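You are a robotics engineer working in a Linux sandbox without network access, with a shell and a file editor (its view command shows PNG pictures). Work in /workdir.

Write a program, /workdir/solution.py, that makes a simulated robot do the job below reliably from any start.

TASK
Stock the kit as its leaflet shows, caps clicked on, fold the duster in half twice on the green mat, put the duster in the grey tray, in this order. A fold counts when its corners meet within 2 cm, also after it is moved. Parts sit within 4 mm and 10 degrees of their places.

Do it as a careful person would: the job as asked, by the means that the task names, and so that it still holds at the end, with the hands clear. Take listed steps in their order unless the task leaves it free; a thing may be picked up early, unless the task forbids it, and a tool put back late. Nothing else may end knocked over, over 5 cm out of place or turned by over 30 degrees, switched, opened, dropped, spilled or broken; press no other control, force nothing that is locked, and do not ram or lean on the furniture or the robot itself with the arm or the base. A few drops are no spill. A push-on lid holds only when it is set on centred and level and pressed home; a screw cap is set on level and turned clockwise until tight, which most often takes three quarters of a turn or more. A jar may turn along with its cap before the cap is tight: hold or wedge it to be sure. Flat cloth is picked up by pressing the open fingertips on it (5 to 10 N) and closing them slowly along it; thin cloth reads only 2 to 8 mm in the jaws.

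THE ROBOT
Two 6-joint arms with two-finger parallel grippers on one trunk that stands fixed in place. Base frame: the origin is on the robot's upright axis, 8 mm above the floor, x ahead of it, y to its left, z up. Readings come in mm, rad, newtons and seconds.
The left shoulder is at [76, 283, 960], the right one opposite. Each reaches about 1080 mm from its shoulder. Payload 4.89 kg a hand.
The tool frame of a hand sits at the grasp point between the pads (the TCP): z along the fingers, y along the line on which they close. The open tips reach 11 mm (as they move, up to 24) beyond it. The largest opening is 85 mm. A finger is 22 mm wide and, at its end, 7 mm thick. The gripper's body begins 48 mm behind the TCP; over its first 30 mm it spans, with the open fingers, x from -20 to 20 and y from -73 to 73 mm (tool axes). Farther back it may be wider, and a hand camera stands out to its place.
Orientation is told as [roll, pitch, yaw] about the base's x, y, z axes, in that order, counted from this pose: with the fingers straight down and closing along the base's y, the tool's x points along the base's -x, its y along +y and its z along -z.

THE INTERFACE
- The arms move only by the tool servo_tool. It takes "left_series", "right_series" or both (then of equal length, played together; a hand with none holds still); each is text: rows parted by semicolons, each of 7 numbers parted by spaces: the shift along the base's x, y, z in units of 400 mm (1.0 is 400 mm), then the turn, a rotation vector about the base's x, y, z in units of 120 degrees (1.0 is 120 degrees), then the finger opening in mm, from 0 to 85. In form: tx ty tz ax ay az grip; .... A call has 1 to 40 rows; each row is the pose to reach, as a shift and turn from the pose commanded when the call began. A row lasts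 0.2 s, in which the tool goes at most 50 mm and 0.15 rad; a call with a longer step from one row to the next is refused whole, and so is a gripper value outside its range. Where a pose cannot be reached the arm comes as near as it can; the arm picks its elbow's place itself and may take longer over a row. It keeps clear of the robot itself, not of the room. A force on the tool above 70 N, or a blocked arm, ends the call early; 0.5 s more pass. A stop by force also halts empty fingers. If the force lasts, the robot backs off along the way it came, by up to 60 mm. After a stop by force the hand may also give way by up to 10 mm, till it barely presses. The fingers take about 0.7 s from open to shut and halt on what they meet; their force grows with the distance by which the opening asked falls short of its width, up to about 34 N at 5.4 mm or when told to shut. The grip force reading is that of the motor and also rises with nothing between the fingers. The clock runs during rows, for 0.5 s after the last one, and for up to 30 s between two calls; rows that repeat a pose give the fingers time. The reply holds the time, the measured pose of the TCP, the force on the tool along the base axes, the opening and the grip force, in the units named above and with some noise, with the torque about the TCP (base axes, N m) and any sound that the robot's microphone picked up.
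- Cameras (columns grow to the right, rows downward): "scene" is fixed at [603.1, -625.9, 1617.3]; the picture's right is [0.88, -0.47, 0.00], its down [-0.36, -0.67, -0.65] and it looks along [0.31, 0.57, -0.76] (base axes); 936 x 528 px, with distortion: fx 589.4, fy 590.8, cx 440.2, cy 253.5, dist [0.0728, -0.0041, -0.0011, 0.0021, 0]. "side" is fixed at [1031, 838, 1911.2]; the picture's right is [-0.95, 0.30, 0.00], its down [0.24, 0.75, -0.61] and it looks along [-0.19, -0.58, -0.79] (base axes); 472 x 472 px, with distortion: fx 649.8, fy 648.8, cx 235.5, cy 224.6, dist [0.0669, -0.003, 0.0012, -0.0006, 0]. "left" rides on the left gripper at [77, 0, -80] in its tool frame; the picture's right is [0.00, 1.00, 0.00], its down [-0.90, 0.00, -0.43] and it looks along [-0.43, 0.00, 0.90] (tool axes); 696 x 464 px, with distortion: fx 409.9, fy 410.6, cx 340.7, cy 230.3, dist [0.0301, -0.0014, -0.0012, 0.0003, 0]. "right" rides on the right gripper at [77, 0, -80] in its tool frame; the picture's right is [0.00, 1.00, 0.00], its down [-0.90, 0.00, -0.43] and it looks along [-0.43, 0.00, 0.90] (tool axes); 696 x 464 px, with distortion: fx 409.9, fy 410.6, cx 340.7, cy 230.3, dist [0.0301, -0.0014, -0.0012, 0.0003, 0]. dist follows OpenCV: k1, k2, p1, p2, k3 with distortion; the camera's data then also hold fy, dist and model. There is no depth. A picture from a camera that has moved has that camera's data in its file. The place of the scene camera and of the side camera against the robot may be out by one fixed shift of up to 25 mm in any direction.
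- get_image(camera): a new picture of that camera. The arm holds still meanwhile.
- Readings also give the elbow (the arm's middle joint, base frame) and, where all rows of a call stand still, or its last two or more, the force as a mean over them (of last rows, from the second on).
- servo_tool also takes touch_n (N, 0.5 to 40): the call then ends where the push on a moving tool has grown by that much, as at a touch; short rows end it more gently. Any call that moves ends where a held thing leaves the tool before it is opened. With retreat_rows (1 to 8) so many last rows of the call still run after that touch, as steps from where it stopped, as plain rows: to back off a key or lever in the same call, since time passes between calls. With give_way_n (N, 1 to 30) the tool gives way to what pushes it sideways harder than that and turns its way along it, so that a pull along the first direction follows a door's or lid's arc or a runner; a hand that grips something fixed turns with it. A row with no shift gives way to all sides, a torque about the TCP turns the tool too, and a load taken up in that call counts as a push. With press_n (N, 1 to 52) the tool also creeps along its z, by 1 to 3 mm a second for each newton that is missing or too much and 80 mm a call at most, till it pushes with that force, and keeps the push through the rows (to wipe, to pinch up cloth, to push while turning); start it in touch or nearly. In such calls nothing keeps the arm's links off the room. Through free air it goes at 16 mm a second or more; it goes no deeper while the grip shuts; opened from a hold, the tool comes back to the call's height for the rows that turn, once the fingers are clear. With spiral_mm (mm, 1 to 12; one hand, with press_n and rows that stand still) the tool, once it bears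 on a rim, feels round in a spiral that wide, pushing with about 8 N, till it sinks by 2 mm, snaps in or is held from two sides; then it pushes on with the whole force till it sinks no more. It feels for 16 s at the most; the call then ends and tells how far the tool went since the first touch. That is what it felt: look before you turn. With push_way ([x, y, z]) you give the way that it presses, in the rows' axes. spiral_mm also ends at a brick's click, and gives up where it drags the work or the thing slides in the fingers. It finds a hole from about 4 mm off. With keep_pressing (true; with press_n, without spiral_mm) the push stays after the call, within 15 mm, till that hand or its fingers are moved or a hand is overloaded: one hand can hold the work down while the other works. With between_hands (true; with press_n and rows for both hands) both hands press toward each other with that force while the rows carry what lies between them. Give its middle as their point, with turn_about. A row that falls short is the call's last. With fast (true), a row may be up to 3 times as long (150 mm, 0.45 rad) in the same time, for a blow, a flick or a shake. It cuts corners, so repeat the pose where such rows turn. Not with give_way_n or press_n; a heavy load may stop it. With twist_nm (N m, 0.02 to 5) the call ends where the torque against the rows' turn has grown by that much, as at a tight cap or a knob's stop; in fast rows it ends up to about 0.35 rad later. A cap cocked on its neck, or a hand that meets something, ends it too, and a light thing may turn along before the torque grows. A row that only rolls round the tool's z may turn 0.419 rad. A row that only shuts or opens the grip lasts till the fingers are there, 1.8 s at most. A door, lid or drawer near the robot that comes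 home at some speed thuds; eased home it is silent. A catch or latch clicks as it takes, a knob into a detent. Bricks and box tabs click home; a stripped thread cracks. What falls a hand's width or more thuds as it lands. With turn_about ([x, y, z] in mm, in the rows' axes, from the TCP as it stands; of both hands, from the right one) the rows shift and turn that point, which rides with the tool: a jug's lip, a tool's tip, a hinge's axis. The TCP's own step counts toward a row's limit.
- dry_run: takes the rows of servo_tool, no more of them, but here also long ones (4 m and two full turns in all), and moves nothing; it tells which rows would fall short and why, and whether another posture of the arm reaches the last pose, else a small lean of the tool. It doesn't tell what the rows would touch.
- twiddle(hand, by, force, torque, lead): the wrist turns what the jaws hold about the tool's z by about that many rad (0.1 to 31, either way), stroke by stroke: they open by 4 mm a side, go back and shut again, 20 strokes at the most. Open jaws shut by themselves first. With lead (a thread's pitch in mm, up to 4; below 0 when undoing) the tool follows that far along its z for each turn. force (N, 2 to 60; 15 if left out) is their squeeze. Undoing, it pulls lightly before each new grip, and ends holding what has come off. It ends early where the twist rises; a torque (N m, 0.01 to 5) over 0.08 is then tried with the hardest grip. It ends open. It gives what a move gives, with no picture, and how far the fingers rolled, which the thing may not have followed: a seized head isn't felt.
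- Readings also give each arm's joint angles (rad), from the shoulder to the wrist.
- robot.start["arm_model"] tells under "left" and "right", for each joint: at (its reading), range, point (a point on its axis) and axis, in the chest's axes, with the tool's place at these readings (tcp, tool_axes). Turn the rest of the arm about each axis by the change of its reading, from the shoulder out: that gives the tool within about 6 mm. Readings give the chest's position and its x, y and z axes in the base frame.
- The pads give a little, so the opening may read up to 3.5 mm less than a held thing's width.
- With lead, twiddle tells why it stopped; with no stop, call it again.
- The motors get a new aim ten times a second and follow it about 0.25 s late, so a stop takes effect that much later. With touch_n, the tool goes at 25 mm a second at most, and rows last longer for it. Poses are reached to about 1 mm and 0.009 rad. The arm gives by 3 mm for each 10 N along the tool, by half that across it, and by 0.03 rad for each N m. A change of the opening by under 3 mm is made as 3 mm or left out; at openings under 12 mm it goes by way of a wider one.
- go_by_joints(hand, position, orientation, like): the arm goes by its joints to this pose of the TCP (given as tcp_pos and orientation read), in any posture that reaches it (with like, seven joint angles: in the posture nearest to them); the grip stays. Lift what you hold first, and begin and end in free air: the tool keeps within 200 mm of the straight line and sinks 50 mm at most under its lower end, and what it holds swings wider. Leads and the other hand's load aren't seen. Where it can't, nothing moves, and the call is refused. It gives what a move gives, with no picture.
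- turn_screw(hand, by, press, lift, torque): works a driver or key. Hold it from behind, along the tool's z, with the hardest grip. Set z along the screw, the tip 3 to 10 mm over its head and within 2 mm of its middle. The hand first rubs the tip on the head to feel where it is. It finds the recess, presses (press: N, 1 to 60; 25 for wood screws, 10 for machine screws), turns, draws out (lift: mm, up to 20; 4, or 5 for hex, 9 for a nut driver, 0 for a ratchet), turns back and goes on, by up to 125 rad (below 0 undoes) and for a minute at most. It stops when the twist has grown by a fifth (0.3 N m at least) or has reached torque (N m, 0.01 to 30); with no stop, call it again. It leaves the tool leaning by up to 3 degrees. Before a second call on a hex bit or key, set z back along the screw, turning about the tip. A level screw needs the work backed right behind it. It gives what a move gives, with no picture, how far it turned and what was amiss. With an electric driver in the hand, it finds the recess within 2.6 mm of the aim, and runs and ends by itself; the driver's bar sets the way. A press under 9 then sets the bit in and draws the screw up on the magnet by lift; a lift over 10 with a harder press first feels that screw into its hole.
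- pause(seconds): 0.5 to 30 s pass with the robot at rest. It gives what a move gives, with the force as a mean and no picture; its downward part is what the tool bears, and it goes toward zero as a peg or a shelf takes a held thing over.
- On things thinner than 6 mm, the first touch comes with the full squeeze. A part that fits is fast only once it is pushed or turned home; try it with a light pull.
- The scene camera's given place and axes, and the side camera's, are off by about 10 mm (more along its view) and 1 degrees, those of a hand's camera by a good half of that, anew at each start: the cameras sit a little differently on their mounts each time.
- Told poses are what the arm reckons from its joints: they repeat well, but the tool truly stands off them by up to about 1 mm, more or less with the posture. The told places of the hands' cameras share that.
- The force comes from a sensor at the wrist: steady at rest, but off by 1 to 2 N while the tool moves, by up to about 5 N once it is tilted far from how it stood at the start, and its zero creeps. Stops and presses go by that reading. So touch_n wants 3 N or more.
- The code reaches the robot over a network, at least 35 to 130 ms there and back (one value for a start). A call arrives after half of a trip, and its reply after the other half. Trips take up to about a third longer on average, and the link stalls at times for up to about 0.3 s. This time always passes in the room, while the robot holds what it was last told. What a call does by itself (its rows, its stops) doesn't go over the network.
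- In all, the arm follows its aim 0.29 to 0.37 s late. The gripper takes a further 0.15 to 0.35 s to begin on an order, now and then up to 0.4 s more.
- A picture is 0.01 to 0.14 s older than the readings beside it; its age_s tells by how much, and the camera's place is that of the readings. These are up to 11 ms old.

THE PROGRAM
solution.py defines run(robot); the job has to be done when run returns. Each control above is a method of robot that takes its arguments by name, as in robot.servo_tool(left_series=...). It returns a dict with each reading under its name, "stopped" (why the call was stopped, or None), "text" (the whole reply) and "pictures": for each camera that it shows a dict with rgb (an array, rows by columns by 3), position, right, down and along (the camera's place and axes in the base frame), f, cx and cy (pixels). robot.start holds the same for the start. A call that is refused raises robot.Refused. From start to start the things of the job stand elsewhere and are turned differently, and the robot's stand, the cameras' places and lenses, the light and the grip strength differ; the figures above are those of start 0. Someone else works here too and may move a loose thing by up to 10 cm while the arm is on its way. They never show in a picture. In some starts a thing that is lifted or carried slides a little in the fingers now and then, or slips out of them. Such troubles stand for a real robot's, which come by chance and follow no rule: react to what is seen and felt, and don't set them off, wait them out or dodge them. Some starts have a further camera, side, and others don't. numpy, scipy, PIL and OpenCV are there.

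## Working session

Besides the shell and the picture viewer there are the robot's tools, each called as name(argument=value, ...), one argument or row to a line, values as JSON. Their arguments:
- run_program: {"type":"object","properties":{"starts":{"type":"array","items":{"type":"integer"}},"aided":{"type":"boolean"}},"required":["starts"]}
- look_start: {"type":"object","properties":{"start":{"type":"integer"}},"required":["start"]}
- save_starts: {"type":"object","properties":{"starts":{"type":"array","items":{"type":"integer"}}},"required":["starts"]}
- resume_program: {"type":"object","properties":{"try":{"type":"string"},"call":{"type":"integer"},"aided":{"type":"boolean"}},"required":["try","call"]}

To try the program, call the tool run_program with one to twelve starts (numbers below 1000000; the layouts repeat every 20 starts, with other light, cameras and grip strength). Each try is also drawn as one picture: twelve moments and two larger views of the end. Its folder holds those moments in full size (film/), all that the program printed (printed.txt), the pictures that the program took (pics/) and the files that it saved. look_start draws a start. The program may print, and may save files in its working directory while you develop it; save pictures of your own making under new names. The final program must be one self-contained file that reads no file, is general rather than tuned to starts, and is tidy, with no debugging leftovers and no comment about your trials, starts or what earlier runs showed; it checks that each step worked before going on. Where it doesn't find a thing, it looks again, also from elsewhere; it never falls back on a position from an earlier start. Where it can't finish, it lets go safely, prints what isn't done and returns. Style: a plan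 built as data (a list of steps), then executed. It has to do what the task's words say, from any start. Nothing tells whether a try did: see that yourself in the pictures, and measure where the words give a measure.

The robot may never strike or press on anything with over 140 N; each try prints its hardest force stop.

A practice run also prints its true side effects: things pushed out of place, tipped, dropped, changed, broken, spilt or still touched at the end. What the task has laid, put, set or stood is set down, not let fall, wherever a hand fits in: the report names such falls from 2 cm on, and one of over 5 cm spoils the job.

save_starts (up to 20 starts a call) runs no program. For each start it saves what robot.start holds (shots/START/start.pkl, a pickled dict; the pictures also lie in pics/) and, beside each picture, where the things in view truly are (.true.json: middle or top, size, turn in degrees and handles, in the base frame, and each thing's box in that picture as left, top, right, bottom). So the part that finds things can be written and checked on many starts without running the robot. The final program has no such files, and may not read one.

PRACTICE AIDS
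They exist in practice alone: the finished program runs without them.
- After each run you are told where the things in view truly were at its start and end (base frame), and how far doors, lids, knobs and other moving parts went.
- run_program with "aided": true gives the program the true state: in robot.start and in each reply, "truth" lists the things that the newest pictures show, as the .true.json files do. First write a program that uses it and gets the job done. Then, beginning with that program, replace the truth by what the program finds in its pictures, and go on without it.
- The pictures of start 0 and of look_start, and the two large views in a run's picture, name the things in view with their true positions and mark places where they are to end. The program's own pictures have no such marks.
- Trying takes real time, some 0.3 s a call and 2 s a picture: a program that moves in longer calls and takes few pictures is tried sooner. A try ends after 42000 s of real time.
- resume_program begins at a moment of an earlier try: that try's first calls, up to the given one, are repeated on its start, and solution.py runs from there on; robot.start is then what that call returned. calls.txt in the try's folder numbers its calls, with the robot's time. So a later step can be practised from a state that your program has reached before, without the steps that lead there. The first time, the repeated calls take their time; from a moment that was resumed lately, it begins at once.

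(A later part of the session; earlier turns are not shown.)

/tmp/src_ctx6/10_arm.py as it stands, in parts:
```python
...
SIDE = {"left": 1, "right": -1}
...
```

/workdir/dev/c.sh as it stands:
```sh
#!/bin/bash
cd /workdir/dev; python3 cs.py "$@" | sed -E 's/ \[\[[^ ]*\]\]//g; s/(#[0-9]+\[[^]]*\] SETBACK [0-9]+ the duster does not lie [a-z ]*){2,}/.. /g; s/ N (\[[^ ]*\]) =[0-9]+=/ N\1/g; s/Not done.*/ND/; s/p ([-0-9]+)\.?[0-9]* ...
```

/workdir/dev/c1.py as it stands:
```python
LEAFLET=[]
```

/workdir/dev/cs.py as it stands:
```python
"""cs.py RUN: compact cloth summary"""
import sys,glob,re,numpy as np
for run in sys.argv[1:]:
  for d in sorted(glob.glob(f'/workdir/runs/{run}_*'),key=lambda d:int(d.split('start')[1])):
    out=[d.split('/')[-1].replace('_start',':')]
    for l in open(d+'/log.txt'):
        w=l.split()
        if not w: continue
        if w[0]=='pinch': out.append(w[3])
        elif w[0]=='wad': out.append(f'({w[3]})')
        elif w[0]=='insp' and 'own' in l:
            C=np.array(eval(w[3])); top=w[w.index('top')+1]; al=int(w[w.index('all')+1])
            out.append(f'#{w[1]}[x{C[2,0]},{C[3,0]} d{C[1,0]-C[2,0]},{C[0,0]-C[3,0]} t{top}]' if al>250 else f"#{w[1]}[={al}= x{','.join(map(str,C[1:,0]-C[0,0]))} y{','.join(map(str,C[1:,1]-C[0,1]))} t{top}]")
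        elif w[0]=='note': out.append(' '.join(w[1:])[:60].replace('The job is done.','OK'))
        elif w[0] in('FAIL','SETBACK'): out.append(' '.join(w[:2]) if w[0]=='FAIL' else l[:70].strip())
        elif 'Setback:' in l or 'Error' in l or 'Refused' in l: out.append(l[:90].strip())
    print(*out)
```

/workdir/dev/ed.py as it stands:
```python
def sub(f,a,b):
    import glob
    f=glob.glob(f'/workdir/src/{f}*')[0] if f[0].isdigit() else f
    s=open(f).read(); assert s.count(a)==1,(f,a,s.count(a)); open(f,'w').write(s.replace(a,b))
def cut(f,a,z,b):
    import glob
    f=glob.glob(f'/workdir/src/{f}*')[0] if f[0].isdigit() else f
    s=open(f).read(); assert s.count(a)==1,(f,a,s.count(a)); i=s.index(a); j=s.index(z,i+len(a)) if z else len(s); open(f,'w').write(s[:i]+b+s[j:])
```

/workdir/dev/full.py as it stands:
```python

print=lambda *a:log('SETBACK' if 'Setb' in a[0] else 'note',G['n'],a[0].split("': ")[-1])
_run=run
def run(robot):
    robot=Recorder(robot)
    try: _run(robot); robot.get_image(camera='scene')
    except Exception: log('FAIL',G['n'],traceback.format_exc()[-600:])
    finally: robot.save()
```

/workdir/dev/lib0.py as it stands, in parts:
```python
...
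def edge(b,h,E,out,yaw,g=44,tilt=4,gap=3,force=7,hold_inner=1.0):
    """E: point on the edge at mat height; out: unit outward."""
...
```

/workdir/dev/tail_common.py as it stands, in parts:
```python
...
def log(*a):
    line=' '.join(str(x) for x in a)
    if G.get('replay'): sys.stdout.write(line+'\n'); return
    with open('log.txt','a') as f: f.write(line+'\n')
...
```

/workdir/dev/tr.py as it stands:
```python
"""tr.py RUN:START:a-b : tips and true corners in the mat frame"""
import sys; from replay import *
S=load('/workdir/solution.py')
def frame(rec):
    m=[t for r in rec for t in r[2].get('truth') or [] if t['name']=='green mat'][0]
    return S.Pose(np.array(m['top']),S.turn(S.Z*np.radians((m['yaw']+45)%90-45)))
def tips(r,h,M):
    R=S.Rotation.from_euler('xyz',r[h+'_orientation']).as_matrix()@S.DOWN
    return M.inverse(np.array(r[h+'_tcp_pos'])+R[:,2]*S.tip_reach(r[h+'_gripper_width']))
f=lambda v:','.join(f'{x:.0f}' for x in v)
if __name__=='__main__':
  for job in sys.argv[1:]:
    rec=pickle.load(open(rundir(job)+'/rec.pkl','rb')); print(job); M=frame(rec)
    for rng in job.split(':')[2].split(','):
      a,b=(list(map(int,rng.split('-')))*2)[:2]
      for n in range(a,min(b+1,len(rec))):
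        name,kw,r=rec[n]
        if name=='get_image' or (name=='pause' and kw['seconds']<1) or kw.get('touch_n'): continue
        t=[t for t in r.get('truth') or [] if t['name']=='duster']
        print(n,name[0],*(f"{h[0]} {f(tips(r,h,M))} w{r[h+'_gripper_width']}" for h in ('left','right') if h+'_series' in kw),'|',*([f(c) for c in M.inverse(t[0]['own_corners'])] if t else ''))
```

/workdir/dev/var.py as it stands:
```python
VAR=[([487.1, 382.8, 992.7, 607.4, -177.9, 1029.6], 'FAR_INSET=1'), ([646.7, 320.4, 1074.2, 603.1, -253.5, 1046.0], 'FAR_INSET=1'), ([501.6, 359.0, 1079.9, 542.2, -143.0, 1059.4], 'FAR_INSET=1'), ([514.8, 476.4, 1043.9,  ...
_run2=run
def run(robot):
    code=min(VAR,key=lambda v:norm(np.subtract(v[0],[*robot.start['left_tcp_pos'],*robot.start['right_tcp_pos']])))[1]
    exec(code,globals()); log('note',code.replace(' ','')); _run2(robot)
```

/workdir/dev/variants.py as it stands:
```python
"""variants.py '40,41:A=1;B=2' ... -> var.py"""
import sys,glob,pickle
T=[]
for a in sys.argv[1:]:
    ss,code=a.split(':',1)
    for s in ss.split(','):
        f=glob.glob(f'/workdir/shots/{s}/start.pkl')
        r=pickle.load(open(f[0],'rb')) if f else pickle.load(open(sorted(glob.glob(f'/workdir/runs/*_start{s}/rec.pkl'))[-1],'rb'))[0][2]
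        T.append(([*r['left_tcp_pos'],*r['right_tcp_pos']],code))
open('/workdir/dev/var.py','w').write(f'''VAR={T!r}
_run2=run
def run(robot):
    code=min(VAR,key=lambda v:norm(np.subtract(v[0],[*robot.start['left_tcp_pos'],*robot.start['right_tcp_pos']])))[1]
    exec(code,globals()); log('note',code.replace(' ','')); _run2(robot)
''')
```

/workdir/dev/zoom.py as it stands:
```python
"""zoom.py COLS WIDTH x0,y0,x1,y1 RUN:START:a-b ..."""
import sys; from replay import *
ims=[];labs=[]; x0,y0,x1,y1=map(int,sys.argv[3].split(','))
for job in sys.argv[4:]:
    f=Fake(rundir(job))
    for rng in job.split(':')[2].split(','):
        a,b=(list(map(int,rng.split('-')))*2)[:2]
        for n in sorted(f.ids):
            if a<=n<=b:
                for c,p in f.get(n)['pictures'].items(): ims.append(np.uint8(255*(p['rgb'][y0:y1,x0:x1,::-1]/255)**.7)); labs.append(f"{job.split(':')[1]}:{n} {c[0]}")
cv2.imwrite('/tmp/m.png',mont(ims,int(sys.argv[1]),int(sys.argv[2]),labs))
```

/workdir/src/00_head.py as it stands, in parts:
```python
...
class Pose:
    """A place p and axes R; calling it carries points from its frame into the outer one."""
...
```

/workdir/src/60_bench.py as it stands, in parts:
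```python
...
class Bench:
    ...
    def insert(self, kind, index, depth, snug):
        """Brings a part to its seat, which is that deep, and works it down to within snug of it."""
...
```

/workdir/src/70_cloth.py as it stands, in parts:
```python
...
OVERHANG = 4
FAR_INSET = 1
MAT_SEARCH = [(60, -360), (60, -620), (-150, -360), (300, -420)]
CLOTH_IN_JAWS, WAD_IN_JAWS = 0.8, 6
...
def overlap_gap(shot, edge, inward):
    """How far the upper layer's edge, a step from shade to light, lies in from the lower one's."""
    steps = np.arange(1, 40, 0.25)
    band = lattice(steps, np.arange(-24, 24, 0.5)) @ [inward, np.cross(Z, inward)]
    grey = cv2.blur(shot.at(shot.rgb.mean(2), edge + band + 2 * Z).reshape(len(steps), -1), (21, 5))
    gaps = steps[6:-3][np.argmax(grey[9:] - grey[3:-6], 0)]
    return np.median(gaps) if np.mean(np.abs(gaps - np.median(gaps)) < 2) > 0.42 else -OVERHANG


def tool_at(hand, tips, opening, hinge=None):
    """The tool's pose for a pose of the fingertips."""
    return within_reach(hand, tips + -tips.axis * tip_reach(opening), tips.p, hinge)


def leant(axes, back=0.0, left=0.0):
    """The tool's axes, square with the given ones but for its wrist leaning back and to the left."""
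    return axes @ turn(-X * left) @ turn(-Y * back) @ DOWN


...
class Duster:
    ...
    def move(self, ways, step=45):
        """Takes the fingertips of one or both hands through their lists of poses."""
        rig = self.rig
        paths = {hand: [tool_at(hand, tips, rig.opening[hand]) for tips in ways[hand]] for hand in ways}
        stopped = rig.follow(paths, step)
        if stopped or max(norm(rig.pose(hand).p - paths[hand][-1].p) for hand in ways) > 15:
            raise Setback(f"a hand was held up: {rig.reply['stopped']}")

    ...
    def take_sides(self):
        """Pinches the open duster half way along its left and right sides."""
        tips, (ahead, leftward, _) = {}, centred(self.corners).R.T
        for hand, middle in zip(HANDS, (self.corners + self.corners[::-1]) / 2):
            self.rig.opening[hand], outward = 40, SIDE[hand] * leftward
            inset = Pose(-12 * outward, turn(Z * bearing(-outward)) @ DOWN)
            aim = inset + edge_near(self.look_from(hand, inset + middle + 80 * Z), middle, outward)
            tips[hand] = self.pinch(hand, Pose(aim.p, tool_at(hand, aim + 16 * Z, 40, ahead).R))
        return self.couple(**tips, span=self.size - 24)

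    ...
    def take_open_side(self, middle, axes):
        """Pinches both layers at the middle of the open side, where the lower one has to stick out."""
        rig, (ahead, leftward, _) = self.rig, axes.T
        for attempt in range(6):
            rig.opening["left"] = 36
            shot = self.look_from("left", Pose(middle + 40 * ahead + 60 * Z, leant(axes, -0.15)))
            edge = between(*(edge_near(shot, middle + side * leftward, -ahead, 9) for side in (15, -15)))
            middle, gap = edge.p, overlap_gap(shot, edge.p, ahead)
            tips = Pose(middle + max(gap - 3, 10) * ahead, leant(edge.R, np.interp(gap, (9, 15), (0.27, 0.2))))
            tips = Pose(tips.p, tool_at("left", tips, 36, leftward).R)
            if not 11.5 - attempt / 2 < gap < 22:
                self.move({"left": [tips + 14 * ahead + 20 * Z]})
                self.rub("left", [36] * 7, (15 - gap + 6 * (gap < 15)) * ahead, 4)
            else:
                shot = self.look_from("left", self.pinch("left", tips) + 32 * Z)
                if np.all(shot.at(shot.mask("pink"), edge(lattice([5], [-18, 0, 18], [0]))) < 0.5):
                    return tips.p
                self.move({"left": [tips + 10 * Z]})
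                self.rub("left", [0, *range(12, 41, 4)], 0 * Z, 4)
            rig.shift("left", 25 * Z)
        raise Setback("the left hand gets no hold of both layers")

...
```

```bash
cd /workdir/dev; cat > /tmp/e.py <<'E'
import sys; sys.path.insert(0,'/workdir/dev')
from ed import *
cut('70','    gaps = steps[6:-3]','\n\ndef tool_at','''    rise = np.log(grey[9:] / grey[3:-6])
    rise -= cv2.blur(rise, (1, 31))
    if not np.median(rise.max(0)) > 4.5 * np.median(np.abs(rise)):
        return -OVERHANG
    return np.median(steps[6:-3][rise.argmax(0)])
''')
sub('70','FAR_INSET = 1\n','FAR_INSET = 17\nSIDE_INSET = 7\nSIDE_OPEN = 40\nSTROKE_AT = 50\n')
sub('70','''            self.rig.opening[hand], outward = 40, SIDE[hand] * leftward
            inset = Pose(-12 * outward''','''            self.rig.opening[hand], outward = SIDE_OPEN, SIDE[hand] * leftward
            inset = Pose(-SIDE_INSET * outward''')
sub('70','span=self.size - 24','span=self.size - 2 * SIDE_INSET')
sub('70','self.move({"left": [tips + 14 * ahead + 20 * Z]})','''spot = Pose(middle + STROKE_AT * ahead + 20 * Z, leant(edge.R))
                self.move({"left": [Pose(spot.p, tool_at("left", spot + 25 * ahead, 36, leftward).R)]})''')
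E
python3 /tmp/e.py; python3 variants.py '41,43,48:SIDE_OPEN=40;STROKE_AT=50;FAR_INSET=17' '46,55,112:SIDE_OPEN=40;STROKE_AT=90;FAR_INSET=24' '52,58,53:SIDE_OPEN=30;STROKE_AT=50;FAR_INSET=24' '1,6,8:SIDE_OPEN=30;STROKE_AT=90;FAR_INSET=17'; ./b.sh c_common.py full.py c1.py var.py
```

```text
1688 solution.py
```

run_program(
  starts=[41,43,48,46,55,112,52,58,53,1,6,8],
  aided=true,
)

```text
start 41: the program ran to its end; ended at 270 s after 127 calls; force stops 0; side effects: none; picture: runs/051_start41/film.png
truly, at the start (base frame, mm): contact cleaner bottle middle [485.0, 470.0, 776.0], turned 19.0 degrees; screen cleaner bottle middle [426.0, 365.0, 776.0], turned 105.0 degrees; swab tube middle [719.0, 436.0, 776.0], turned 166.0 degrees; soft brush middle [657.0, 338.0, 794.0], turned -74.0 degrees; brass brush middle [715.0, 355.0, 794.0], turned -74.0 degrees; contact pen middle [773.0, 372.0, 791.0], turned -74.0 degrees; bottle cap middle [758.0, 480.0, 745.0], turned -77.0 degrees; bottle cap middle [663.0, 447.0, 745.0], turned 92.0 degrees; bottle cap middle [477.0, 319.0, 745.0], turned 87.0 degrees; pen cap middle [581.0, 407.0, 745.0], turned 158.0 degrees; duster middle [745.0, -162.0, 738.0], its own corners [[536.0, -59.0, 738.0], [633.0, -371.0, 737.0], [950.0, -260.0, 737.0], [858.0, 28.0, 737.0]], 96% lying open; green mat top [731.0, -179.0, 736.0], turned -83.0 degrees; grey tray top [621.0, 170.0, 740.0], turned -83.0 degrees; small microphone middle [590.0, 585.0, 751.0], turned -81.0 degrees; small microphone middle [479.0, 570.0, 751.0], turned -86.0 degrees; small microphone middle [701.0, 599.0, 751.0], turned -79.0 degrees
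truly, at the end (base frame, mm): contact cleaner bottle middle [485.0, 470.0, 776.0], turned 19.0 degrees; screen cleaner bottle middle [426.0, 365.0, 776.0], turned 105.0 degrees; swab tube middle [719.0, 436.0, 776.0], turned 166.0 degrees; soft brush middle [657.0, 338.0, 794.0], turned -74.0 degrees; brass brush middle [715.0, 355.0, 794.0], turned -74.0 degrees; contact pen middle [773.0, 372.0, 791.0], turned -74.0 degrees; bottle cap middle [758.0, 480.0, 745.0], turned -77.0 degrees; bottle cap middle [663.0, 447.0, 745.0], turned 92.0 degrees; bottle cap middle [477.0, 319.0, 745.0], turned 87.0 degrees; pen cap middle [581.0, 407.0, 745.0], turned 158.0 degrees; duster middle [614.0, 156.0, 744.0], its own corners [[546.0, 71.0, 741.0], [536.0, 84.0, 746.0], [547.0, 61.0, 744.0], [552.0, 62.0, 742.0]], 26% lying open; green mat top [731.0, -179.0, 736.0], turned -83.0 degrees; grey tray top [621.0, 170.0, 740.0], turned -83.0 degrees; small microphone middle [479.0, 570.0, 751.0], turned -86.0 degrees; spare battery pack middle [448.0, 687.0, 779.0], turned -83.0 degrees; spare battery pack middle [500.0, 694.0, 779.0], turned -83.0 degrees

start 43: the program ran to its end; ended at 274 s after 134 calls; force stops 0; side effects: none; picture: runs/051_start43/film.png
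truly, at the start (base frame, mm): contact cleaner bottle middle [672.0, 282.0, 769.0], turned -55.0 degrees; screen cleaner bottle middle [850.0, 323.0, 769.0], turned 22.0 degrees; swab tube middle [835.0, 204.0, 769.0], turned -166.0 degrees; soft brush middle [767.0, 159.0, 787.0], turned -101.0 degrees; brass brush middle [826.0, 148.0, 787.0], turned -101.0 degrees; contact pen middle [885.0, 136.0, 784.0], turned -101.0 degrees; bottle cap middle [530.0, 245.0, 738.0], turned -75.0 degrees; bottle cap middle [705.0, 203.0, 738.0], turned -37.0 degrees; bottle cap middle [719.0, 327.0, 738.0], turned 9.0 degrees; pen cap middle [578.0, 196.0, 738.0], turned 5.0 degrees; duster middle [636.0, -323.0, 731.0], its own corners [[477.0, -153.0, 731.0], [457.0, -480.0, 730.0], [793.0, -487.0, 730.0], [808.0, -186.0, 730.0]], 96% lying open; green mat top [628.0, -344.0, 729.0], turned -102.0 degrees; grey tray top [636.0, 22.0, 733.0], turned -102.0 degrees; small microphone middle [632.0, 447.0, 744.0], turned -105.0 degrees; small microphone middle [741.0, 424.0, 744.0], turned -100.0 degrees; tall battery pack middle [793.0, 536.0, 791.0], turned -102.0 degrees
truly, at the end (base frame, mm): contact cleaner bottle middle [672.0, 282.0, 769.0], turned -55.0 degrees; screen cleaner bottle middle [850.0, 323.0, 769.0], turned 22.0 degrees; swab tube middle [835.0, 204.0, 769.0], turned -166.0 degrees; soft brush middle [767.0, 159.0, 787.0], turned -101.0 degrees; brass brush middle [826.0, 148.0, 787.0], turned -101.0 degrees; contact pen middle [885.0, 136.0, 784.0], turned -101.0 degrees; bottle cap middle [530.0, 245.0, 738.0], turned -75.0 degrees; bottle cap middle [705.0, 203.0, 738.0], turned -37.0 degrees; bottle cap middle [719.0, 327.0, 738.0], turned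 9.0 degrees; pen cap middle [578.0, 196.0, 738.0], turned 5.0 degrees; duster middle [628.0, 12.0, 736.0], its own corners [[537.0, -44.0, 734.0], [534.0, -48.0, 738.0], [543.0, -64.0, 736.0], [544.0, -63.0, 734.0]], 27% lying open; green mat top [628.0, -344.0, 729.0], turned -102.0 degrees; grey tray top [636.0, 22.0, 733.0], turned -102.0 degrees; spare battery pack middle [641.0, 567.0, 772.0], turned -102.0 degrees; spare battery pack middle [692.0, 557.0, 772.0], turned -102.0 degrees; small microphone middle [632.0, 447.0, 744.0], turned -105.0 degrees

start 48: the program ran to its end; ended at 269 s after 134 calls; force stops 0; side effects: none; picture: runs/051_start48/film.png
truly, at the start (base frame, mm): contact cleaner bottle middle [588.0, 429.0, 777.0], turned 37.0 degrees; screen cleaner bottle middle [489.0, 293.0, 777.0], turned -172.0 degrees; swab tube middle [487.0, 402.0, 777.0], turned -144.0 degrees; soft brush middle [670.0, 255.0, 795.0], turned -74.0 degrees; brass brush middle [727.0, 272.0, 795.0], turned -74.0 degrees; contact pen middle [785.0, 289.0, 792.0], turned -74.0 degrees; bottle cap middle [782.0, 366.0, 746.0], turned -128.0 degrees; bottle cap middle [608.0, 345.0, 746.0], turned 3.0 degrees; bottle cap middle [609.0, 251.0, 746.0], turned -161.0 degrees; pen cap middle [553.0, 362.0, 746.0], turned 36.0 degrees; duster middle [641.0, -256.0, 739.0], its own corners [[444.0, -130.0, 739.0], [507.0, -452.0, 738.0], [833.0, -375.0, 738.0], [774.0, -80.0, 738.0]], 97% lying open; green mat top [641.0, -282.0, 737.0], turned -89.0 degrees; grey tray top [568.0, 77.0, 741.0], turned -89.0 degrees; small microphone middle [469.0, 490.0, 752.0], turned -92.0 degrees; small microphone middle [581.0, 493.0, 752.0], turned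 -87.0 degrees; small microphone middle [693.0, 495.0, 752.0], turned -85.0 degrees
truly, at the end (base frame, mm): contact cleaner bottle middle [588.0, 429.0, 777.0], turned 37.0 degrees; screen cleaner bottle middle [489.0, 293.0, 777.0], turned -172.0 degrees; swab tube middle [487.0, 402.0, 777.0], turned -144.0 degrees; soft brush middle [670.0, 255.0, 795.0], turned -74.0 degrees; brass brush middle [727.0, 272.0, 795.0], turned -74.0 degrees; contact pen middle [785.0, 289.0, 792.0], turned -74.0 degrees; bottle cap middle [782.0, 366.0, 746.0], turned -128.0 degrees; bottle cap middle [608.0, 345.0, 746.0], turned 3.0 degrees; bottle cap middle [609.0, 251.0, 746.0], turned -161.0 degrees; pen cap middle [553.0, 362.0, 746.0], turned 36.0 degrees; duster middle [559.0, 62.0, 744.0], its own corners [[487.0, -12.0, 742.0], [474.0, -13.0, 746.0], [482.0, -25.0, 744.0], [488.0, -25.0, 742.0]], 27% lying open; green mat top [641.0, -282.0, 737.0], turned -89.0 degrees; grey tray top [568.0, 77.0, 741.0], turned -89.0 degrees; spare battery pack middle [451.0, 609.0, 780.0], turned -89.0 degrees; spare battery pack middle [503.0, 611.0, 780.0], turned -89.0 degrees; spare battery pack middle [555.0, 612.0, 780.0], turned -89.0 degrees

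start 46: the program ran to its end; ended at 322 s after 156 calls; force stops 0; side effects: none; picture: runs/051_start46/film.png
truly, at the start (base frame, mm): contact cleaner bottle middle [641.0, 326.0, 766.0], turned -43.0 degrees; screen cleaner bottle middle [755.0, 289.0, 766.0], turned -76.0 degrees; swab tube middle [749.0, 376.0, 766.0], turned -179.0 degrees; soft brush middle [843.0, 299.0, 784.0], turned -73.0 degrees; brass brush middle [901.0, 317.0, 784.0], turned -73.0 degrees; contact pen middle [958.0, 334.0, 781.0], turned -73.0 degrees; bottle cap middle [829.0, 400.0, 735.0], turned 137.0 degrees; bottle cap middle [662.0, 379.0, 735.0], turned -166.0 degrees; bottle cap middle [656.0, 260.0, 735.0], turned -113.0 degrees; pen cap middle [926.0, 440.0, 735.0], turned -152.0 degrees; duster middle [834.0, -237.0, 728.0], its own corners [[635.0, -114.0, 728.0], [703.0, -435.0, 727.0], [1028.0, -353.0, 727.0], [964.0, -59.0, 727.0]], 96% lying open; green mat top [831.0, -250.0, 726.0], turned -87.0 degrees; grey tray top [747.0, 106.0, 730.0], turned -87.0 degrees; small microphone middle [636.0, 516.0, 740.0], turned -90.0 degrees; spare battery pack middle [614.0, 635.0, 769.0], turned -87.0 degrees; spare battery pack middle [666.0, 638.0, 769.0], turned -87.0 degrees
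truly, at the end (base frame, mm): contact cleaner bottle middle [641.0, 326.0, 766.0], turned -43.0 degrees; screen cleaner bottle middle [755.0, 289.0, 766.0], turned -76.0 degrees; swab tube middle [749.0, 376.0, 766.0], turned -179.0 degrees; soft brush middle [843.0, 299.0, 784.0], turned -73.0 degrees; brass brush middle [901.0, 317.0, 784.0], turned -73.0 degrees; contact pen middle [958.0, 334.0, 781.0], turned -73.0 degrees; bottle cap middle [829.0, 400.0, 735.0], turned 137.0 degrees; bottle cap middle [662.0, 379.0, 735.0], turned -166.0 degrees; bottle cap middle [656.0, 260.0, 735.0], turned -113.0 degrees; pen cap middle [926.0, 440.0, 735.0], turned -152.0 degrees; duster middle [772.0, 71.0, 736.0], its own corners [[737.0, -16.0, 763.0], [741.0, -10.0, 767.0], [741.0, -19.0, 777.0], [737.0, -21.0, 774.0]], 25% lying open; green mat top [831.0, -250.0, 726.0], turned -87.0 degrees; grey tray top [747.0, 106.0, 730.0], turned -87.0 degrees; spare battery pack middle [614.0, 635.0, 769.0], turned -87.0 degrees; small microphone middle [636.0, 516.0, 740.0], turned -90.0 degrees; spare battery pack middle [666.0, 638.0, 769.0], turned -87.0 degrees

start 55: the program ran to its end; ended at 271 s after 134 calls; force stops 0; side effects: none; picture: runs/051_start55/film.png
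truly, at the start (base frame, mm): contact cleaner bottle middle [490.0, 381.0, 777.0], turned -4.0 degrees; screen cleaner bottle middle [425.0, 295.0, 777.0], turned -52.0 degrees; swab tube middle [569.0, 342.0, 777.0], turned 67.0 degrees; soft brush middle [637.0, 391.0, 795.0], turned -89.0 degrees; brass brush middle [697.0, 393.0, 795.0], turned -89.0 degrees; contact pen middle [757.0, 394.0, 792.0], turned -89.0 degrees; bottle cap middle [474.0, 474.0, 746.0], turned 113.0 degrees; bottle cap middle [541.0, 519.0, 746.0], turned 151.0 degrees; bottle cap middle [615.0, 524.0, 746.0], turned -122.0 degrees; pen cap middle [829.0, 468.0, 746.0], turned -83.0 degrees; duster middle [737.0, -159.0, 739.0], its own corners [[529.0, -56.0, 739.0], [625.0, -369.0, 738.0], [942.0, -257.0, 738.0], [850.0, 30.0, 738.0]], 96% lying open; green mat top [726.0, -176.0, 737.0], turned -82.0 degrees; grey tray top [610.0, 171.0, 741.0], turned -82.0 degrees; small microphone middle [573.0, 585.0, 752.0], turned -80.0 degrees; tall battery pack middle [584.0, 708.0, 799.0], turned -82.0 degrees; tall battery pack middle [636.0, 715.0, 799.0], turned -82.0 degrees
truly, at the end (base frame, mm): contact cleaner bottle middle [490.0, 381.0, 777.0], turned -4.0 degrees; screen cleaner bottle middle [425.0, 295.0, 777.0], turned -52.0 degrees; swab tube middle [569.0, 342.0, 777.0], turned 67.0 degrees; soft brush middle [637.0, 391.0, 795.0], turned -89.0 degrees; brass brush middle [697.0, 393.0, 795.0], turned -89.0 degrees; contact pen middle [757.0, 394.0, 792.0], turned -89.0 degrees; bottle cap middle [474.0, 474.0, 746.0], turned 113.0 degrees; bottle cap middle [541.0, 519.0, 746.0], turned 151.0 degrees; bottle cap middle [615.0, 524.0, 746.0], turned -122.0 degrees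; pen cap middle [829.0, 468.0, 746.0], turned -83.0 degrees; duster middle [606.0, 161.0, 745.0], its own corners [[548.0, 72.0, 742.0], [543.0, 73.0, 747.0], [536.0, 70.0, 743.0], [538.0, 73.0, 742.0]], 26% lying open; green mat top [726.0, -176.0, 737.0], turned -82.0 degrees; grey tray top [610.0, 171.0, 741.0], turned -82.0 degrees; small microphone middle [462.0, 569.0, 752.0], turned -85.0 degrees; spare battery pack middle [481.0, 693.0, 780.0], turned -82.0 degrees; spare battery pack middle [533.0, 700.0, 780.0], turned -82.0 degrees

start 112: the program ran to its end; ended at 256 s after 127 calls; force stops 0; side effects: none; picture: runs/051_start112/film.png
truly, at the start (base frame, mm): contact cleaner bottle middle [540.0, 505.0, 772.0], turned -143.0 degrees; screen cleaner bottle middle [668.0, 554.0, 772.0], turned 175.0 degrees; swab tube middle [608.0, 555.0, 772.0], turned 59.0 degrees; soft brush middle [689.0, 410.0, 790.0], turned -78.0 degrees; brass brush middle [748.0, 422.0, 790.0], turned -78.0 degrees; contact pen middle [806.0, 434.0, 787.0], turned -78.0 degrees; bottle cap middle [484.0, 244.0, 741.0], turned -153.0 degrees; bottle cap middle [577.0, 452.0, 741.0], turned 100.0 degrees; bottle cap middle [524.0, 413.0, 741.0], turned 31.0 degrees; pen cap middle [629.0, 452.0, 741.0], turned -89.0 degrees; duster middle [776.0, -107.0, 735.0], its own corners [[565.0, -7.0, 734.0], [668.0, -318.0, 734.0], [982.0, -201.0, 734.0], [886.0, 85.0, 734.0]], 97% lying open; green mat top [779.0, -134.0, 733.0], turned -80.0 degrees; grey tray top [652.0, 209.0, 736.0], turned -80.0 degrees; small microphone middle [491.0, 602.0, 747.0], turned -83.0 degrees; small microphone middle [601.0, 622.0, 747.0], turned -78.0 degrees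; brush holder middle [748.0, 422.0, 746.0], turned -78.0 degrees
truly, at the end (base frame, mm): contact cleaner bottle middle [540.0, 505.0, 772.0], turned -143.0 degrees; screen cleaner bottle middle [668.0, 554.0, 772.0], turned 175.0 degrees; swab tube middle [608.0, 555.0, 772.0], turned 59.0 degrees; soft brush middle [689.0, 410.0, 790.0], turned -78.0 degrees; brass brush middle [748.0, 422.0, 790.0], turned -78.0 degrees; contact pen middle [806.0, 434.0, 787.0], turned -78.0 degrees; bottle cap middle [484.0, 244.0, 741.0], turned -153.0 degrees; bottle cap middle [577.0, 452.0, 741.0], turned 100.0 degrees; bottle cap middle [524.0, 413.0, 741.0], turned 31.0 degrees; pen cap middle [629.0, 452.0, 741.0], turned -89.0 degrees; duster middle [641.0, 202.0, 741.0], its own corners [[580.0, 109.0, 737.0], [593.0, 115.0, 743.0], [582.0, 105.0, 740.0], [565.0, 108.0, 737.0]], 26% lying open; green mat top [779.0, -134.0, 733.0], turned -80.0 degrees; grey tray top [652.0, 209.0, 736.0], turned -80.0 degrees; small microphone middle [491.0, 602.0, 747.0], turned -83.0 degrees; spare battery pack middle [455.0, 718.0, 775.0], turned -80.0 degrees; spare battery pack middle [506.0, 727.0, 775.0], turned -80.0 degrees

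start 52: the program ran to its end; ended at 291 s after 148 calls; force stops 0; side effects: none; picture: runs/051_start52/film.png
truly, at the start (base frame, mm): contact cleaner bottle middle [540.0, 505.0, 774.0], turned -143.0 degrees; screen cleaner bottle middle [668.0, 554.0, 774.0], turned 175.0 degrees; swab tube middle [608.0, 555.0, 774.0], turned 59.0 degrees; soft brush middle [689.0, 410.0, 792.0], turned -78.0 degrees; brass brush middle [748.0, 422.0, 792.0], turned -78.0 degrees; contact pen middle [806.0, 434.0, 789.0], turned -78.0 degrees; bottle cap middle [484.0, 244.0, 743.0], turned -153.0 degrees; bottle cap middle [577.0, 452.0, 743.0], turned 100.0 degrees; bottle cap middle [524.0, 413.0, 743.0], turned 31.0 degrees; pen cap middle [629.0, 452.0, 743.0], turned -89.0 degrees; duster middle [776.0, -107.0, 737.0], its own corners [[565.0, -7.0, 736.0], [668.0, -318.0, 736.0], [982.0, -201.0, 736.0], [886.0, 85.0, 736.0]], 97% lying open; green mat top [779.0, -134.0, 735.0], turned -80.0 degrees; grey tray top [652.0, 209.0, 738.0], turned -80.0 degrees; small microphone middle [491.0, 602.0, 749.0], turned -83.0 degrees; small microphone middle [601.0, 622.0, 749.0], turned -78.0 degrees; brush holder middle [748.0, 422.0, 748.0], turned -78.0 degrees
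truly, at the end (base frame, mm): contact cleaner bottle middle [540.0, 505.0, 774.0], turned -143.0 degrees; screen cleaner bottle middle [668.0, 554.0, 774.0], turned 175.0 degrees; swab tube middle [608.0, 555.0, 774.0], turned 59.0 degrees; soft brush middle [689.0, 410.0, 792.0], turned -78.0 degrees; brass brush middle [748.0, 422.0, 792.0], turned -78.0 degrees; contact pen middle [806.0, 434.0, 789.0], turned -78.0 degrees; bottle cap middle [484.0, 244.0, 743.0], turned -153.0 degrees; bottle cap middle [577.0, 452.0, 743.0], turned 100.0 degrees; bottle cap middle [524.0, 413.0, 743.0], turned 31.0 degrees; pen cap middle [629.0, 452.0, 743.0], turned -89.0 degrees; duster middle [652.0, 188.0, 742.0], its own corners [[595.0, 98.0, 739.0], [588.0, 96.0, 744.0], [599.0, 86.0, 741.0], [602.0, 86.0, 739.0]], 27% lying open; green mat top [779.0, -134.0, 735.0], turned -80.0 degrees; grey tray top [652.0, 209.0, 738.0], turned -80.0 degrees; small microphone middle [491.0, 602.0, 749.0], turned -83.0 degrees; spare battery pack middle [455.0, 718.0, 777.0], turned -80.0 degrees; spare battery pack middle [506.0, 727.0, 777.0], turned -80.0 degrees

start 58: the program ran to its end; ended at 263 s after 134 calls; force stops 0; side effects: none; picture: runs/051_start58/film.png
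truly, at the start (base frame, mm): contact cleaner bottle middle [480.0, 579.0, 784.0], turned 156.0 degrees; screen cleaner bottle middle [450.0, 515.0, 784.0], turned 2.0 degrees; swab tube middle [609.0, 620.0, 784.0], turned -115.0 degrees; soft brush middle [535.0, 520.0, 802.0], turned -93.0 degrees; brass brush middle [595.0, 517.0, 802.0], turned -93.0 degrees; contact pen middle [655.0, 514.0, 799.0], turned -93.0 degrees; bottle cap middle [356.0, 443.0, 753.0], turned 29.0 degrees; bottle cap middle [484.0, 642.0, 753.0], turned -59.0 degrees; bottle cap middle [719.0, 585.0, 753.0], turned 129.0 degrees; pen cap middle [746.0, 482.0, 753.0], turned 56.0 degrees; duster middle [649.0, -12.0, 746.0], its own corners [[436.0, 83.0, 746.0], [546.0, -226.0, 745.0], [858.0, -101.0, 745.0], [755.0, 182.0, 745.0]], 96% lying open; green mat top [645.0, -25.0, 744.0], turned -81.0 degrees; grey tray top [522.0, 319.0, 748.0], turned -81.0 degrees; brush holder middle [595.0, 517.0, 758.0], turned -93.0 degrees; small microphone middle [365.0, 714.0, 759.0], turned -84.0 degrees; small microphone middle [476.0, 732.0, 759.0], turned -79.0 degrees
truly, at the end (base frame, mm): contact cleaner bottle middle [480.0, 579.0, 784.0], turned 156.0 degrees; screen cleaner bottle middle [450.0, 515.0, 784.0], turned 2.0 degrees; swab tube middle [609.0, 620.0, 784.0], turned -115.0 degrees; soft brush middle [535.0, 520.0, 802.0], turned -93.0 degrees; brass brush middle [595.0, 517.0, 802.0], turned -93.0 degrees; contact pen middle [655.0, 514.0, 799.0], turned -93.0 degrees; bottle cap middle [356.0, 443.0, 753.0], turned 29.0 degrees; bottle cap middle [484.0, 642.0, 753.0], turned -59.0 degrees; bottle cap middle [719.0, 585.0, 753.0], turned 129.0 degrees; pen cap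 middle [746.0, 482.0, 753.0], turned 56.0 degrees; duster middle [521.0, 295.0, 751.0], its own corners [[460.0, 208.0, 749.0], [453.0, 207.0, 753.0], [466.0, 194.0, 750.0], [470.0, 195.0, 749.0]], 27% lying open; green mat top [645.0, -25.0, 744.0], turned -81.0 degrees; grey tray top [522.0, 319.0, 748.0], turned -81.0 degrees; brush holder middle [595.0, 517.0, 758.0], turned -93.0 degrees; small microphone middle [476.0, 732.0, 759.0], turned -79.0 degrees; small microphone middle [365.0, 714.0, 759.0], turned -84.0 degrees

start 53: the program ran to its end; ended at 173 s after 88 calls; force stops 0; side effects: none; picture: runs/051_start53/film.png
truly, at the start (base frame, mm): contact cleaner bottle middle [957.0, 414.0, 767.0], turned 115.0 degrees; screen cleaner bottle middle [807.0, 367.0, 767.0], turned -23.0 degrees; swab tube middle [1098.0, 319.0, 767.0], turned -154.0 degrees; soft brush middle [945.0, 252.0, 785.0], turned -97.0 degrees; brass brush middle [1004.0, 245.0, 785.0], turned -97.0 degrees; contact pen middle [1064.0, 237.0, 782.0], turned -97.0 degrees; bottle cap middle [914.0, 328.0, 736.0], turned 20.0 degrees; bottle cap middle [781.0, 437.0, 736.0], turned 105.0 degrees; bottle cap middle [789.0, 284.0, 736.0], turned -23.0 degrees; pen cap middle [1016.0, 309.0, 736.0], turned -173.0 degrees; duster middle [845.0, -266.0, 729.0], its own corners [[677.0, -105.0, 729.0], [675.0, -432.0, 728.0], [1011.0, -421.0, 728.0], [1010.0, -119.0, 728.0]], 97% lying open; green mat top [846.0, -266.0, 727.0], turned -100.0 degrees; grey tray top [846.0, 100.0, 731.0], turned -100.0 degrees; small microphone middle [831.0, 525.0, 742.0], turned -103.0 degrees; spare battery pack middle [837.0, 645.0, 770.0], turned -100.0 degrees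; spare battery pack middle [889.0, 636.0, 770.0], turned -100.0 degrees
truly, at the end (base frame, mm): contact cleaner bottle middle [957.0, 414.0, 767.0], turned 115.0 degrees; screen cleaner bottle middle [807.0, 367.0, 767.0], turned -23.0 degrees; swab tube middle [1098.0, 319.0, 767.0], turned -154.0 degrees; soft brush middle [945.0, 252.0, 785.0], turned -97.0 degrees; brass brush middle [1004.0, 245.0, 785.0], turned -97.0 degrees; contact pen middle [1064.0, 237.0, 782.0], turned -97.0 degrees; bottle cap middle [914.0, 328.0, 736.0], turned 20.0 degrees; bottle cap middle [781.0, 437.0, 736.0], turned 105.0 degrees; bottle cap middle [789.0, 284.0, 736.0], turned -23.0 degrees; pen cap middle [1016.0, 309.0, 736.0], turned -173.0 degrees; duster middle [672.0, -284.0, 736.0], its own corners [[688.0, -169.0, 729.0], [560.0, -367.0, 715.0], [556.0, -365.0, 717.0], [853.0, -294.0, 728.0]], 40% lying open; green mat top [846.0, -266.0, 727.0], turned -100.0 degrees; grey tray top [846.0, 100.0, 731.0], turned -100.0 degrees

start 1: the program ran to its end; ended at 252 s after 127 calls; force stops 0; side effects: none; picture: runs/051_start1/film.png
truly, at the start (base frame, mm): contact cleaner bottle middle [485.0, 470.0, 781.0], turned 19.0 degrees; screen cleaner bottle middle [426.0, 365.0, 781.0], turned 105.0 degrees; swab tube middle [719.0, 436.0, 781.0], turned 166.0 degrees; soft brush middle [657.0, 338.0, 799.0], turned -74.0 degrees; brass brush middle [715.0, 355.0, 799.0], turned -74.0 degrees; contact pen middle [773.0, 372.0, 796.0], turned -74.0 degrees; bottle cap middle [758.0, 480.0, 750.0], turned -77.0 degrees; bottle cap middle [663.0, 447.0, 750.0], turned 92.0 degrees; bottle cap middle [477.0, 319.0, 750.0], turned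 87.0 degrees; pen cap middle [581.0, 407.0, 750.0], turned 158.0 degrees; duster middle [745.0, -162.0, 743.0], its own corners [[536.0, -59.0, 743.0], [633.0, -371.0, 742.0], [950.0, -260.0, 743.0], [858.0, 28.0, 742.0]], 96% lying open; green mat top [731.0, -179.0, 742.0], turned -83.0 degrees; grey tray top [621.0, 170.0, 745.0], turned -83.0 degrees; small microphone middle [590.0, 585.0, 756.0], turned -81.0 degrees; tall battery pack middle [603.0, 707.0, 803.0], turned -83.0 degrees; small microphone middle [479.0, 570.0, 756.0], turned -86.0 degrees
truly, at the end (base frame, mm): contact cleaner bottle middle [485.0, 470.0, 781.0], turned 19.0 degrees; screen cleaner bottle middle [426.0, 365.0, 781.0], turned 105.0 degrees; swab tube middle [719.0, 436.0, 781.0], turned 166.0 degrees; soft brush middle [657.0, 338.0, 799.0], turned -74.0 degrees; brass brush middle [715.0, 355.0, 799.0], turned -74.0 degrees; contact pen middle [773.0, 372.0, 796.0], turned -74.0 degrees; bottle cap middle [758.0, 480.0, 750.0], turned -77.0 degrees; bottle cap middle [663.0, 447.0, 750.0], turned 92.0 degrees; bottle cap middle [477.0, 319.0, 750.0], turned 87.0 degrees; pen cap middle [581.0, 407.0, 750.0], turned 158.0 degrees; duster middle [609.0, 158.0, 750.0], its own corners [[552.0, 73.0, 746.0], [535.0, 87.0, 751.0], [530.0, 73.0, 747.0], [528.0, 74.0, 746.0]], 26% lying open; green mat top [731.0, -179.0, 742.0], turned -83.0 degrees; grey tray top [621.0, 170.0, 745.0], turned -83.0 degrees; small microphone middle [479.0, 570.0, 756.0], turned -86.0 degrees; spare battery pack middle [448.0, 687.0, 784.0], turned -83.0 degrees; small microphone middle [590.0, 585.0, 756.0], turned -81.0 degrees

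start 6: the program ran to its end; ended at 297 s after 138 calls; force stops 0; side effects: none; picture: runs/051_start6/film.png
truly, at the start (base frame, mm): contact cleaner bottle middle [641.0, 326.0, 765.0], turned -43.0 degrees; screen cleaner bottle middle [755.0, 289.0, 765.0], turned -76.0 degrees; swab tube middle [749.0, 376.0, 765.0], turned -179.0 degrees; soft brush middle [843.0, 299.0, 783.0], turned -73.0 degrees; brass brush middle [901.0, 317.0, 783.0], turned -73.0 degrees; contact pen middle [958.0, 334.0, 780.0], turned -73.0 degrees; bottle cap middle [829.0, 400.0, 734.0], turned 137.0 degrees; bottle cap middle [662.0, 379.0, 734.0], turned -166.0 degrees; bottle cap middle [656.0, 260.0, 734.0], turned -113.0 degrees; pen cap middle [926.0, 440.0, 734.0], turned -152.0 degrees; duster middle [834.0, -237.0, 727.0], its own corners [[635.0, -114.0, 727.0], [703.0, -435.0, 726.0], [1028.0, -353.0, 727.0], [964.0, -59.0, 726.0]], 96% lying open; green mat top [831.0, -250.0, 726.0], turned -87.0 degrees; grey tray top [747.0, 106.0, 729.0], turned -87.0 degrees; small microphone middle [636.0, 516.0, 740.0], turned -90.0 degrees; cleaning kit middle [779.0, 108.0, 745.0], turned -87.0 degrees; small microphone middle [748.0, 522.0, 740.0], turned -85.0 degrees
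truly, at the end (base frame, mm): contact cleaner bottle middle [641.0, 326.0, 765.0], turned -43.0 degrees; screen cleaner bottle middle [755.0, 289.0, 765.0], turned -76.0 degrees; swab tube middle [749.0, 376.0, 765.0], turned -179.0 degrees; soft brush middle [843.0, 299.0, 783.0], turned -73.0 degrees; brass brush middle [901.0, 317.0, 783.0], turned -73.0 degrees; contact pen middle [958.0, 334.0, 780.0], turned -73.0 degrees; bottle cap middle [829.0, 400.0, 734.0], turned 137.0 degrees; bottle cap middle [662.0, 379.0, 734.0], turned -166.0 degrees; bottle cap middle [656.0, 260.0, 734.0], turned -113.0 degrees; pen cap middle [926.0, 440.0, 734.0], turned -152.0 degrees; duster middle [736.0, 97.0, 734.0], its own corners [[669.0, 12.0, 730.0], [670.0, 22.0, 737.0], [663.0, 10.0, 733.0], [657.0, 12.0, 730.0]], 26% lying open; green mat top [831.0, -250.0, 726.0], turned -87.0 degrees; grey tray top [747.0, 106.0, 729.0], turned -87.0 degrees; spare battery pack middle [614.0, 635.0, 768.0], turned -87.0 degrees; small microphone middle [636.0, 516.0, 740.0], turned -90.0 degrees; spare battery pack middle [666.0, 638.0, 768.0], turned -87.0 degrees

start 8: the program ran to its end; ended at 266 s after 132 calls; force stops 0; side effects: none; picture: runs/051_start8/film.png
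truly, at the start (base frame, mm): contact cleaner bottle middle [588.0, 429.0, 782.0], turned 37.0 degrees; screen cleaner bottle middle [489.0, 293.0, 782.0], turned -172.0 degrees; swab tube middle [487.0, 402.0, 782.0], turned -144.0 degrees; soft brush middle [670.0, 255.0, 800.0], turned -74.0 degrees; brass brush middle [727.0, 272.0, 800.0], turned -74.0 degrees; contact pen middle [785.0, 289.0, 797.0], turned -74.0 degrees; bottle cap middle [782.0, 366.0, 751.0], turned -128.0 degrees; bottle cap middle [608.0, 345.0, 751.0], turned 3.0 degrees; bottle cap middle [609.0, 251.0, 751.0], turned -161.0 degrees; pen cap middle [553.0, 362.0, 751.0], turned 36.0 degrees; duster middle [641.0, -256.0, 744.0], its own corners [[444.0, -130.0, 744.0], [507.0, -452.0, 743.0], [833.0, -375.0, 743.0], [774.0, -80.0, 743.0]], 97% lying open; green mat top [641.0, -282.0, 742.0], turned -89.0 degrees; grey tray top [568.0, 77.0, 746.0], turned -89.0 degrees; small microphone middle [581.0, 493.0, 757.0], turned -87.0 degrees; small microphone middle [693.0, 495.0, 757.0], turned -85.0 degrees; brush holder middle [727.0, 272.0, 756.0], turned -74.0 degrees
truly, at the end (base frame, mm): contact cleaner bottle middle [588.0, 429.0, 782.0], turned 37.0 degrees; screen cleaner bottle middle [489.0, 293.0, 782.0], turned -172.0 degrees; swab tube middle [487.0, 402.0, 782.0], turned -144.0 degrees; soft brush middle [670.0, 255.0, 800.0], turned -74.0 degrees; brass brush middle [727.0, 272.0, 800.0], turned -74.0 degrees; contact pen middle [785.0, 289.0, 797.0], turned -74.0 degrees; bottle cap middle [782.0, 366.0, 751.0], turned -128.0 degrees; bottle cap middle [608.0, 345.0, 751.0], turned 3.0 degrees; bottle cap middle [609.0, 251.0, 751.0], turned -161.0 degrees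; pen cap middle [553.0, 362.0, 751.0], turned 36.0 degrees; duster middle [559.0, 67.0, 751.0], its own corners [[492.0, -14.0, 747.0], [492.0, -15.0, 753.0], [478.0, -17.0, 748.0], [483.0, -16.0, 748.0]], 26% lying open; green mat top [641.0, -282.0, 742.0], turned -89.0 degrees; grey tray top [568.0, 77.0, 746.0], turned -89.0 degrees; spare battery pack middle [451.0, 609.0, 785.0], turned -89.0 degrees; spare battery pack middle [503.0, 611.0, 785.0], turned -89.0 degrees; spare battery pack middle [555.0, 612.0, 785.0], turned -89.0 degrees
```

```bash
cd /workdir/dev; ./c.sh 051 | sed -E 's/[A-Z_]{4,}=//g'
```

```text
051:1 30;90;17 2.3 2.3 #54[x-191,-192 d-9,-8 t14] p-4 p21 5.6 (7.5) 7.5 #90[=20= x-5,-17,-19 y-5,-7,-6 t26] N[0,0] 4.0 2.0 #121[=24= x-15,-21,-23 y16,2,4 t30] N[0,0] 126 OK
051:6 30;90;17 (7.3) 2.4 5.9 #62[x-194,-192 d-10,-8 t13] p-4 p20 5.1 (7.6) 7.6 #98[=17= x3,-8,-13 y-7,-10,-5 t31] N[-6,4] (6.5) 5.1 3.5 #132[=18= x2,-6,-12 y9,-2,0 t33] N[-4,3] 137 OK
051:8 30;90;17 5.3 2.5 #59[x-189,-194 d-9,-6 t12] p-4 p20 3.6 2.8 #95[=16= x0,-14,-9 y-6,-8,-4 t27] N[0,0] 5.9 3.6 #126[=15= x0,-14,-9 y-1,-3,-2 t32] N[0,0] 131 OK
051:41 40;50;17 3.2 2.9 #54[x-188,-193 d-10,-8 t13] p-4 p21 5.0 (6.5) 6.5 #90[=13= x-2,-5,4 y-1,-11,-9 t25] N[0,0] 3.6 4.0 #121[=27= x-8,-1,5 y14,-10,-9 t28] N[-7,25] 126 OK
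051:43 40;50;17 2.9 2.9 #54[x-194,-191 d-8,-8 t11] p-4 p23 p15 2.9 3.9 #97[=14= x0,5,5 y-6,-12,-13 t18] N[-5,7] 2.9 4.4 #128[=21= x-2,10,10 y-5,-19,-17 t24] N[-11,15] 133 OK
051:46 40;90;24 3.1 3.1 #54[x-193,-196 d-8,-6 t11] p-4 p20 5.2 3.6 #90[=22= x-10,-18,-8 y-4,-11,-10 t27] N[0,0] 1.6 (9.2) (9.2) (9.2) (8.8) 8.8 SETBACK 122 the duster has slipped out .. 155 ND
051:48 40;50;17 2.8 2.8 #54[x-196,-194 d-6,-8 t11] p-4 p24 p15 3.2 (6.4) 6.4 #97[=13= x-9,-7,1 y-7,-11,-13 t23] N[-2,5] 3.6 3.6 #128[=19= x-13,-5,1 y0,-13,-13 t23] N[-7,12] 133 OK
051:52 30;50;24 SETBACK 31 the duster does not lie spread out #40[x189,146 d-330,-333 t26] 4.4 2.4 #68[x-195,-195 d-8,-7 t12] p-4 p23 p15 3.2 2.4 #111[=15= x-6,-1,3 y-2,-13,-13 t16] N[-6,10] 3.6 3.6 #142[=18= x-8,1,4 y-1,-13,-13 t20] N[-9,14] 147 OK
051:53 30;50;24 4.8 3.7 SETBACK 54 the duster has slipped out .. 87 ND
051:55 40;90;24 2.9 2.9 #54[x-194,-194 d-6,-7 t10] p-4 p23 p16 3.5 2.4 #97[=17= x-9,-17,-14 y-3,-5,-1 t26] N[0,0] 4.4 4.0 #128[=12= x-5,-12,-10 y2,0,2 t29] N[0,0] 133 OK
051:58 30;50;24 2.4 2.4 #54[x-190,-191 d-10,-7 t14] p-4 p22 p15 2.0 2.4 #97[=19= x-5,2,8 y-6,-18,-18 t23] N[-8,13] 4.4 4.4 #128[=21= x-7,3,7 y0,-15,-15 t29] N[-9,16] 133 OK
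051:112 40;90;24 2.3 2.0 #54[x-191,-191 d-13,-10 t15] p-4 p19 5.3 5.9 #90[=31= x18,2,-13 y-2,-7,-4 t32] N[-15,4] 4.0 5.3 #121[=29= x14,1,-15 y4,-4,2 t27] N[-16,6] 126 OK
```

```bash
cd /workdir/dev; grep -h "pinch\|!" ../runs/051_start41/log.txt | tail -3;  python3 tr.py 051:53:33-54; rm -f /tmp/m.png; python3 zoom.py 6 300 170,50,530,350 051:41:86-87,100-112 051:52:107-108,121-133 050:49:86-87,100-112 050:50:86-87,100-112 050:40:86-87,100-120 051:58:93-94,107-119
```

```text
 pinch 78 right 6.5 [-54.  32.   0.]
 pinch 104 left 3.6 [-139.  164.    0.]
 pinch 111 right 4.0 [ -9. 165.   0.]
051:53:33-54
35 s l -31,153,15 w29.6 | -194,129,2 -140,-193,1 189,-124,1 136,173,1
37 s l -30,153,3 w0.0 | -191,140,2 -140,-193,1 189,-124,1 133,175,1
38 s l -32,152,23 w0.0 | -191,140,2 -140,-193,1 189,-124,1 133,175,1
39 s l -32,153,24 w29.9 | -191,140,2 -140,-193,1 189,-124,1 133,175,1
40 s l -31,153,15 w29.9 | -191,140,2 -140,-193,1 189,-124,1 133,175,1
42 s l -30,154,3 w0.0 | -191,142,2 -140,-193,1 189,-124,1 133,176,1
43 s l -31,153,22 w0.0 | -191,142,2 -140,-193,1 189,-124,1 133,176,1
44 s l -31,153,23 w29.9 | -191,142,2 -140,-193,1 189,-124,1 133,176,1
45 s l -31,153,15 w29.9 | -191,142,2 -140,-193,1 189,-124,1 133,176,1
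47 s l -31,154,3 w4.8 | -191,142,2 -140,-193,1 189,-124,1 133,176,1
48 s r 23,-151,79 w29.9 | -191,142,2 -140,-193,1 189,-124,1 133,176,1
51 s r 25,-156,15 w29.9 | -191,142,2 -140,-193,1 189,-124,1 133,176,1
53 s r 26,-157,2 w3.7 | -193,138,2 -126,-196,1 177,-135,1 133,176,1
54 s l -243,190,168 w0.0 r -244,-127,165 w2.4 | -172,67,2 -278,-137,12 -276,-138,18 13,-27,1
```

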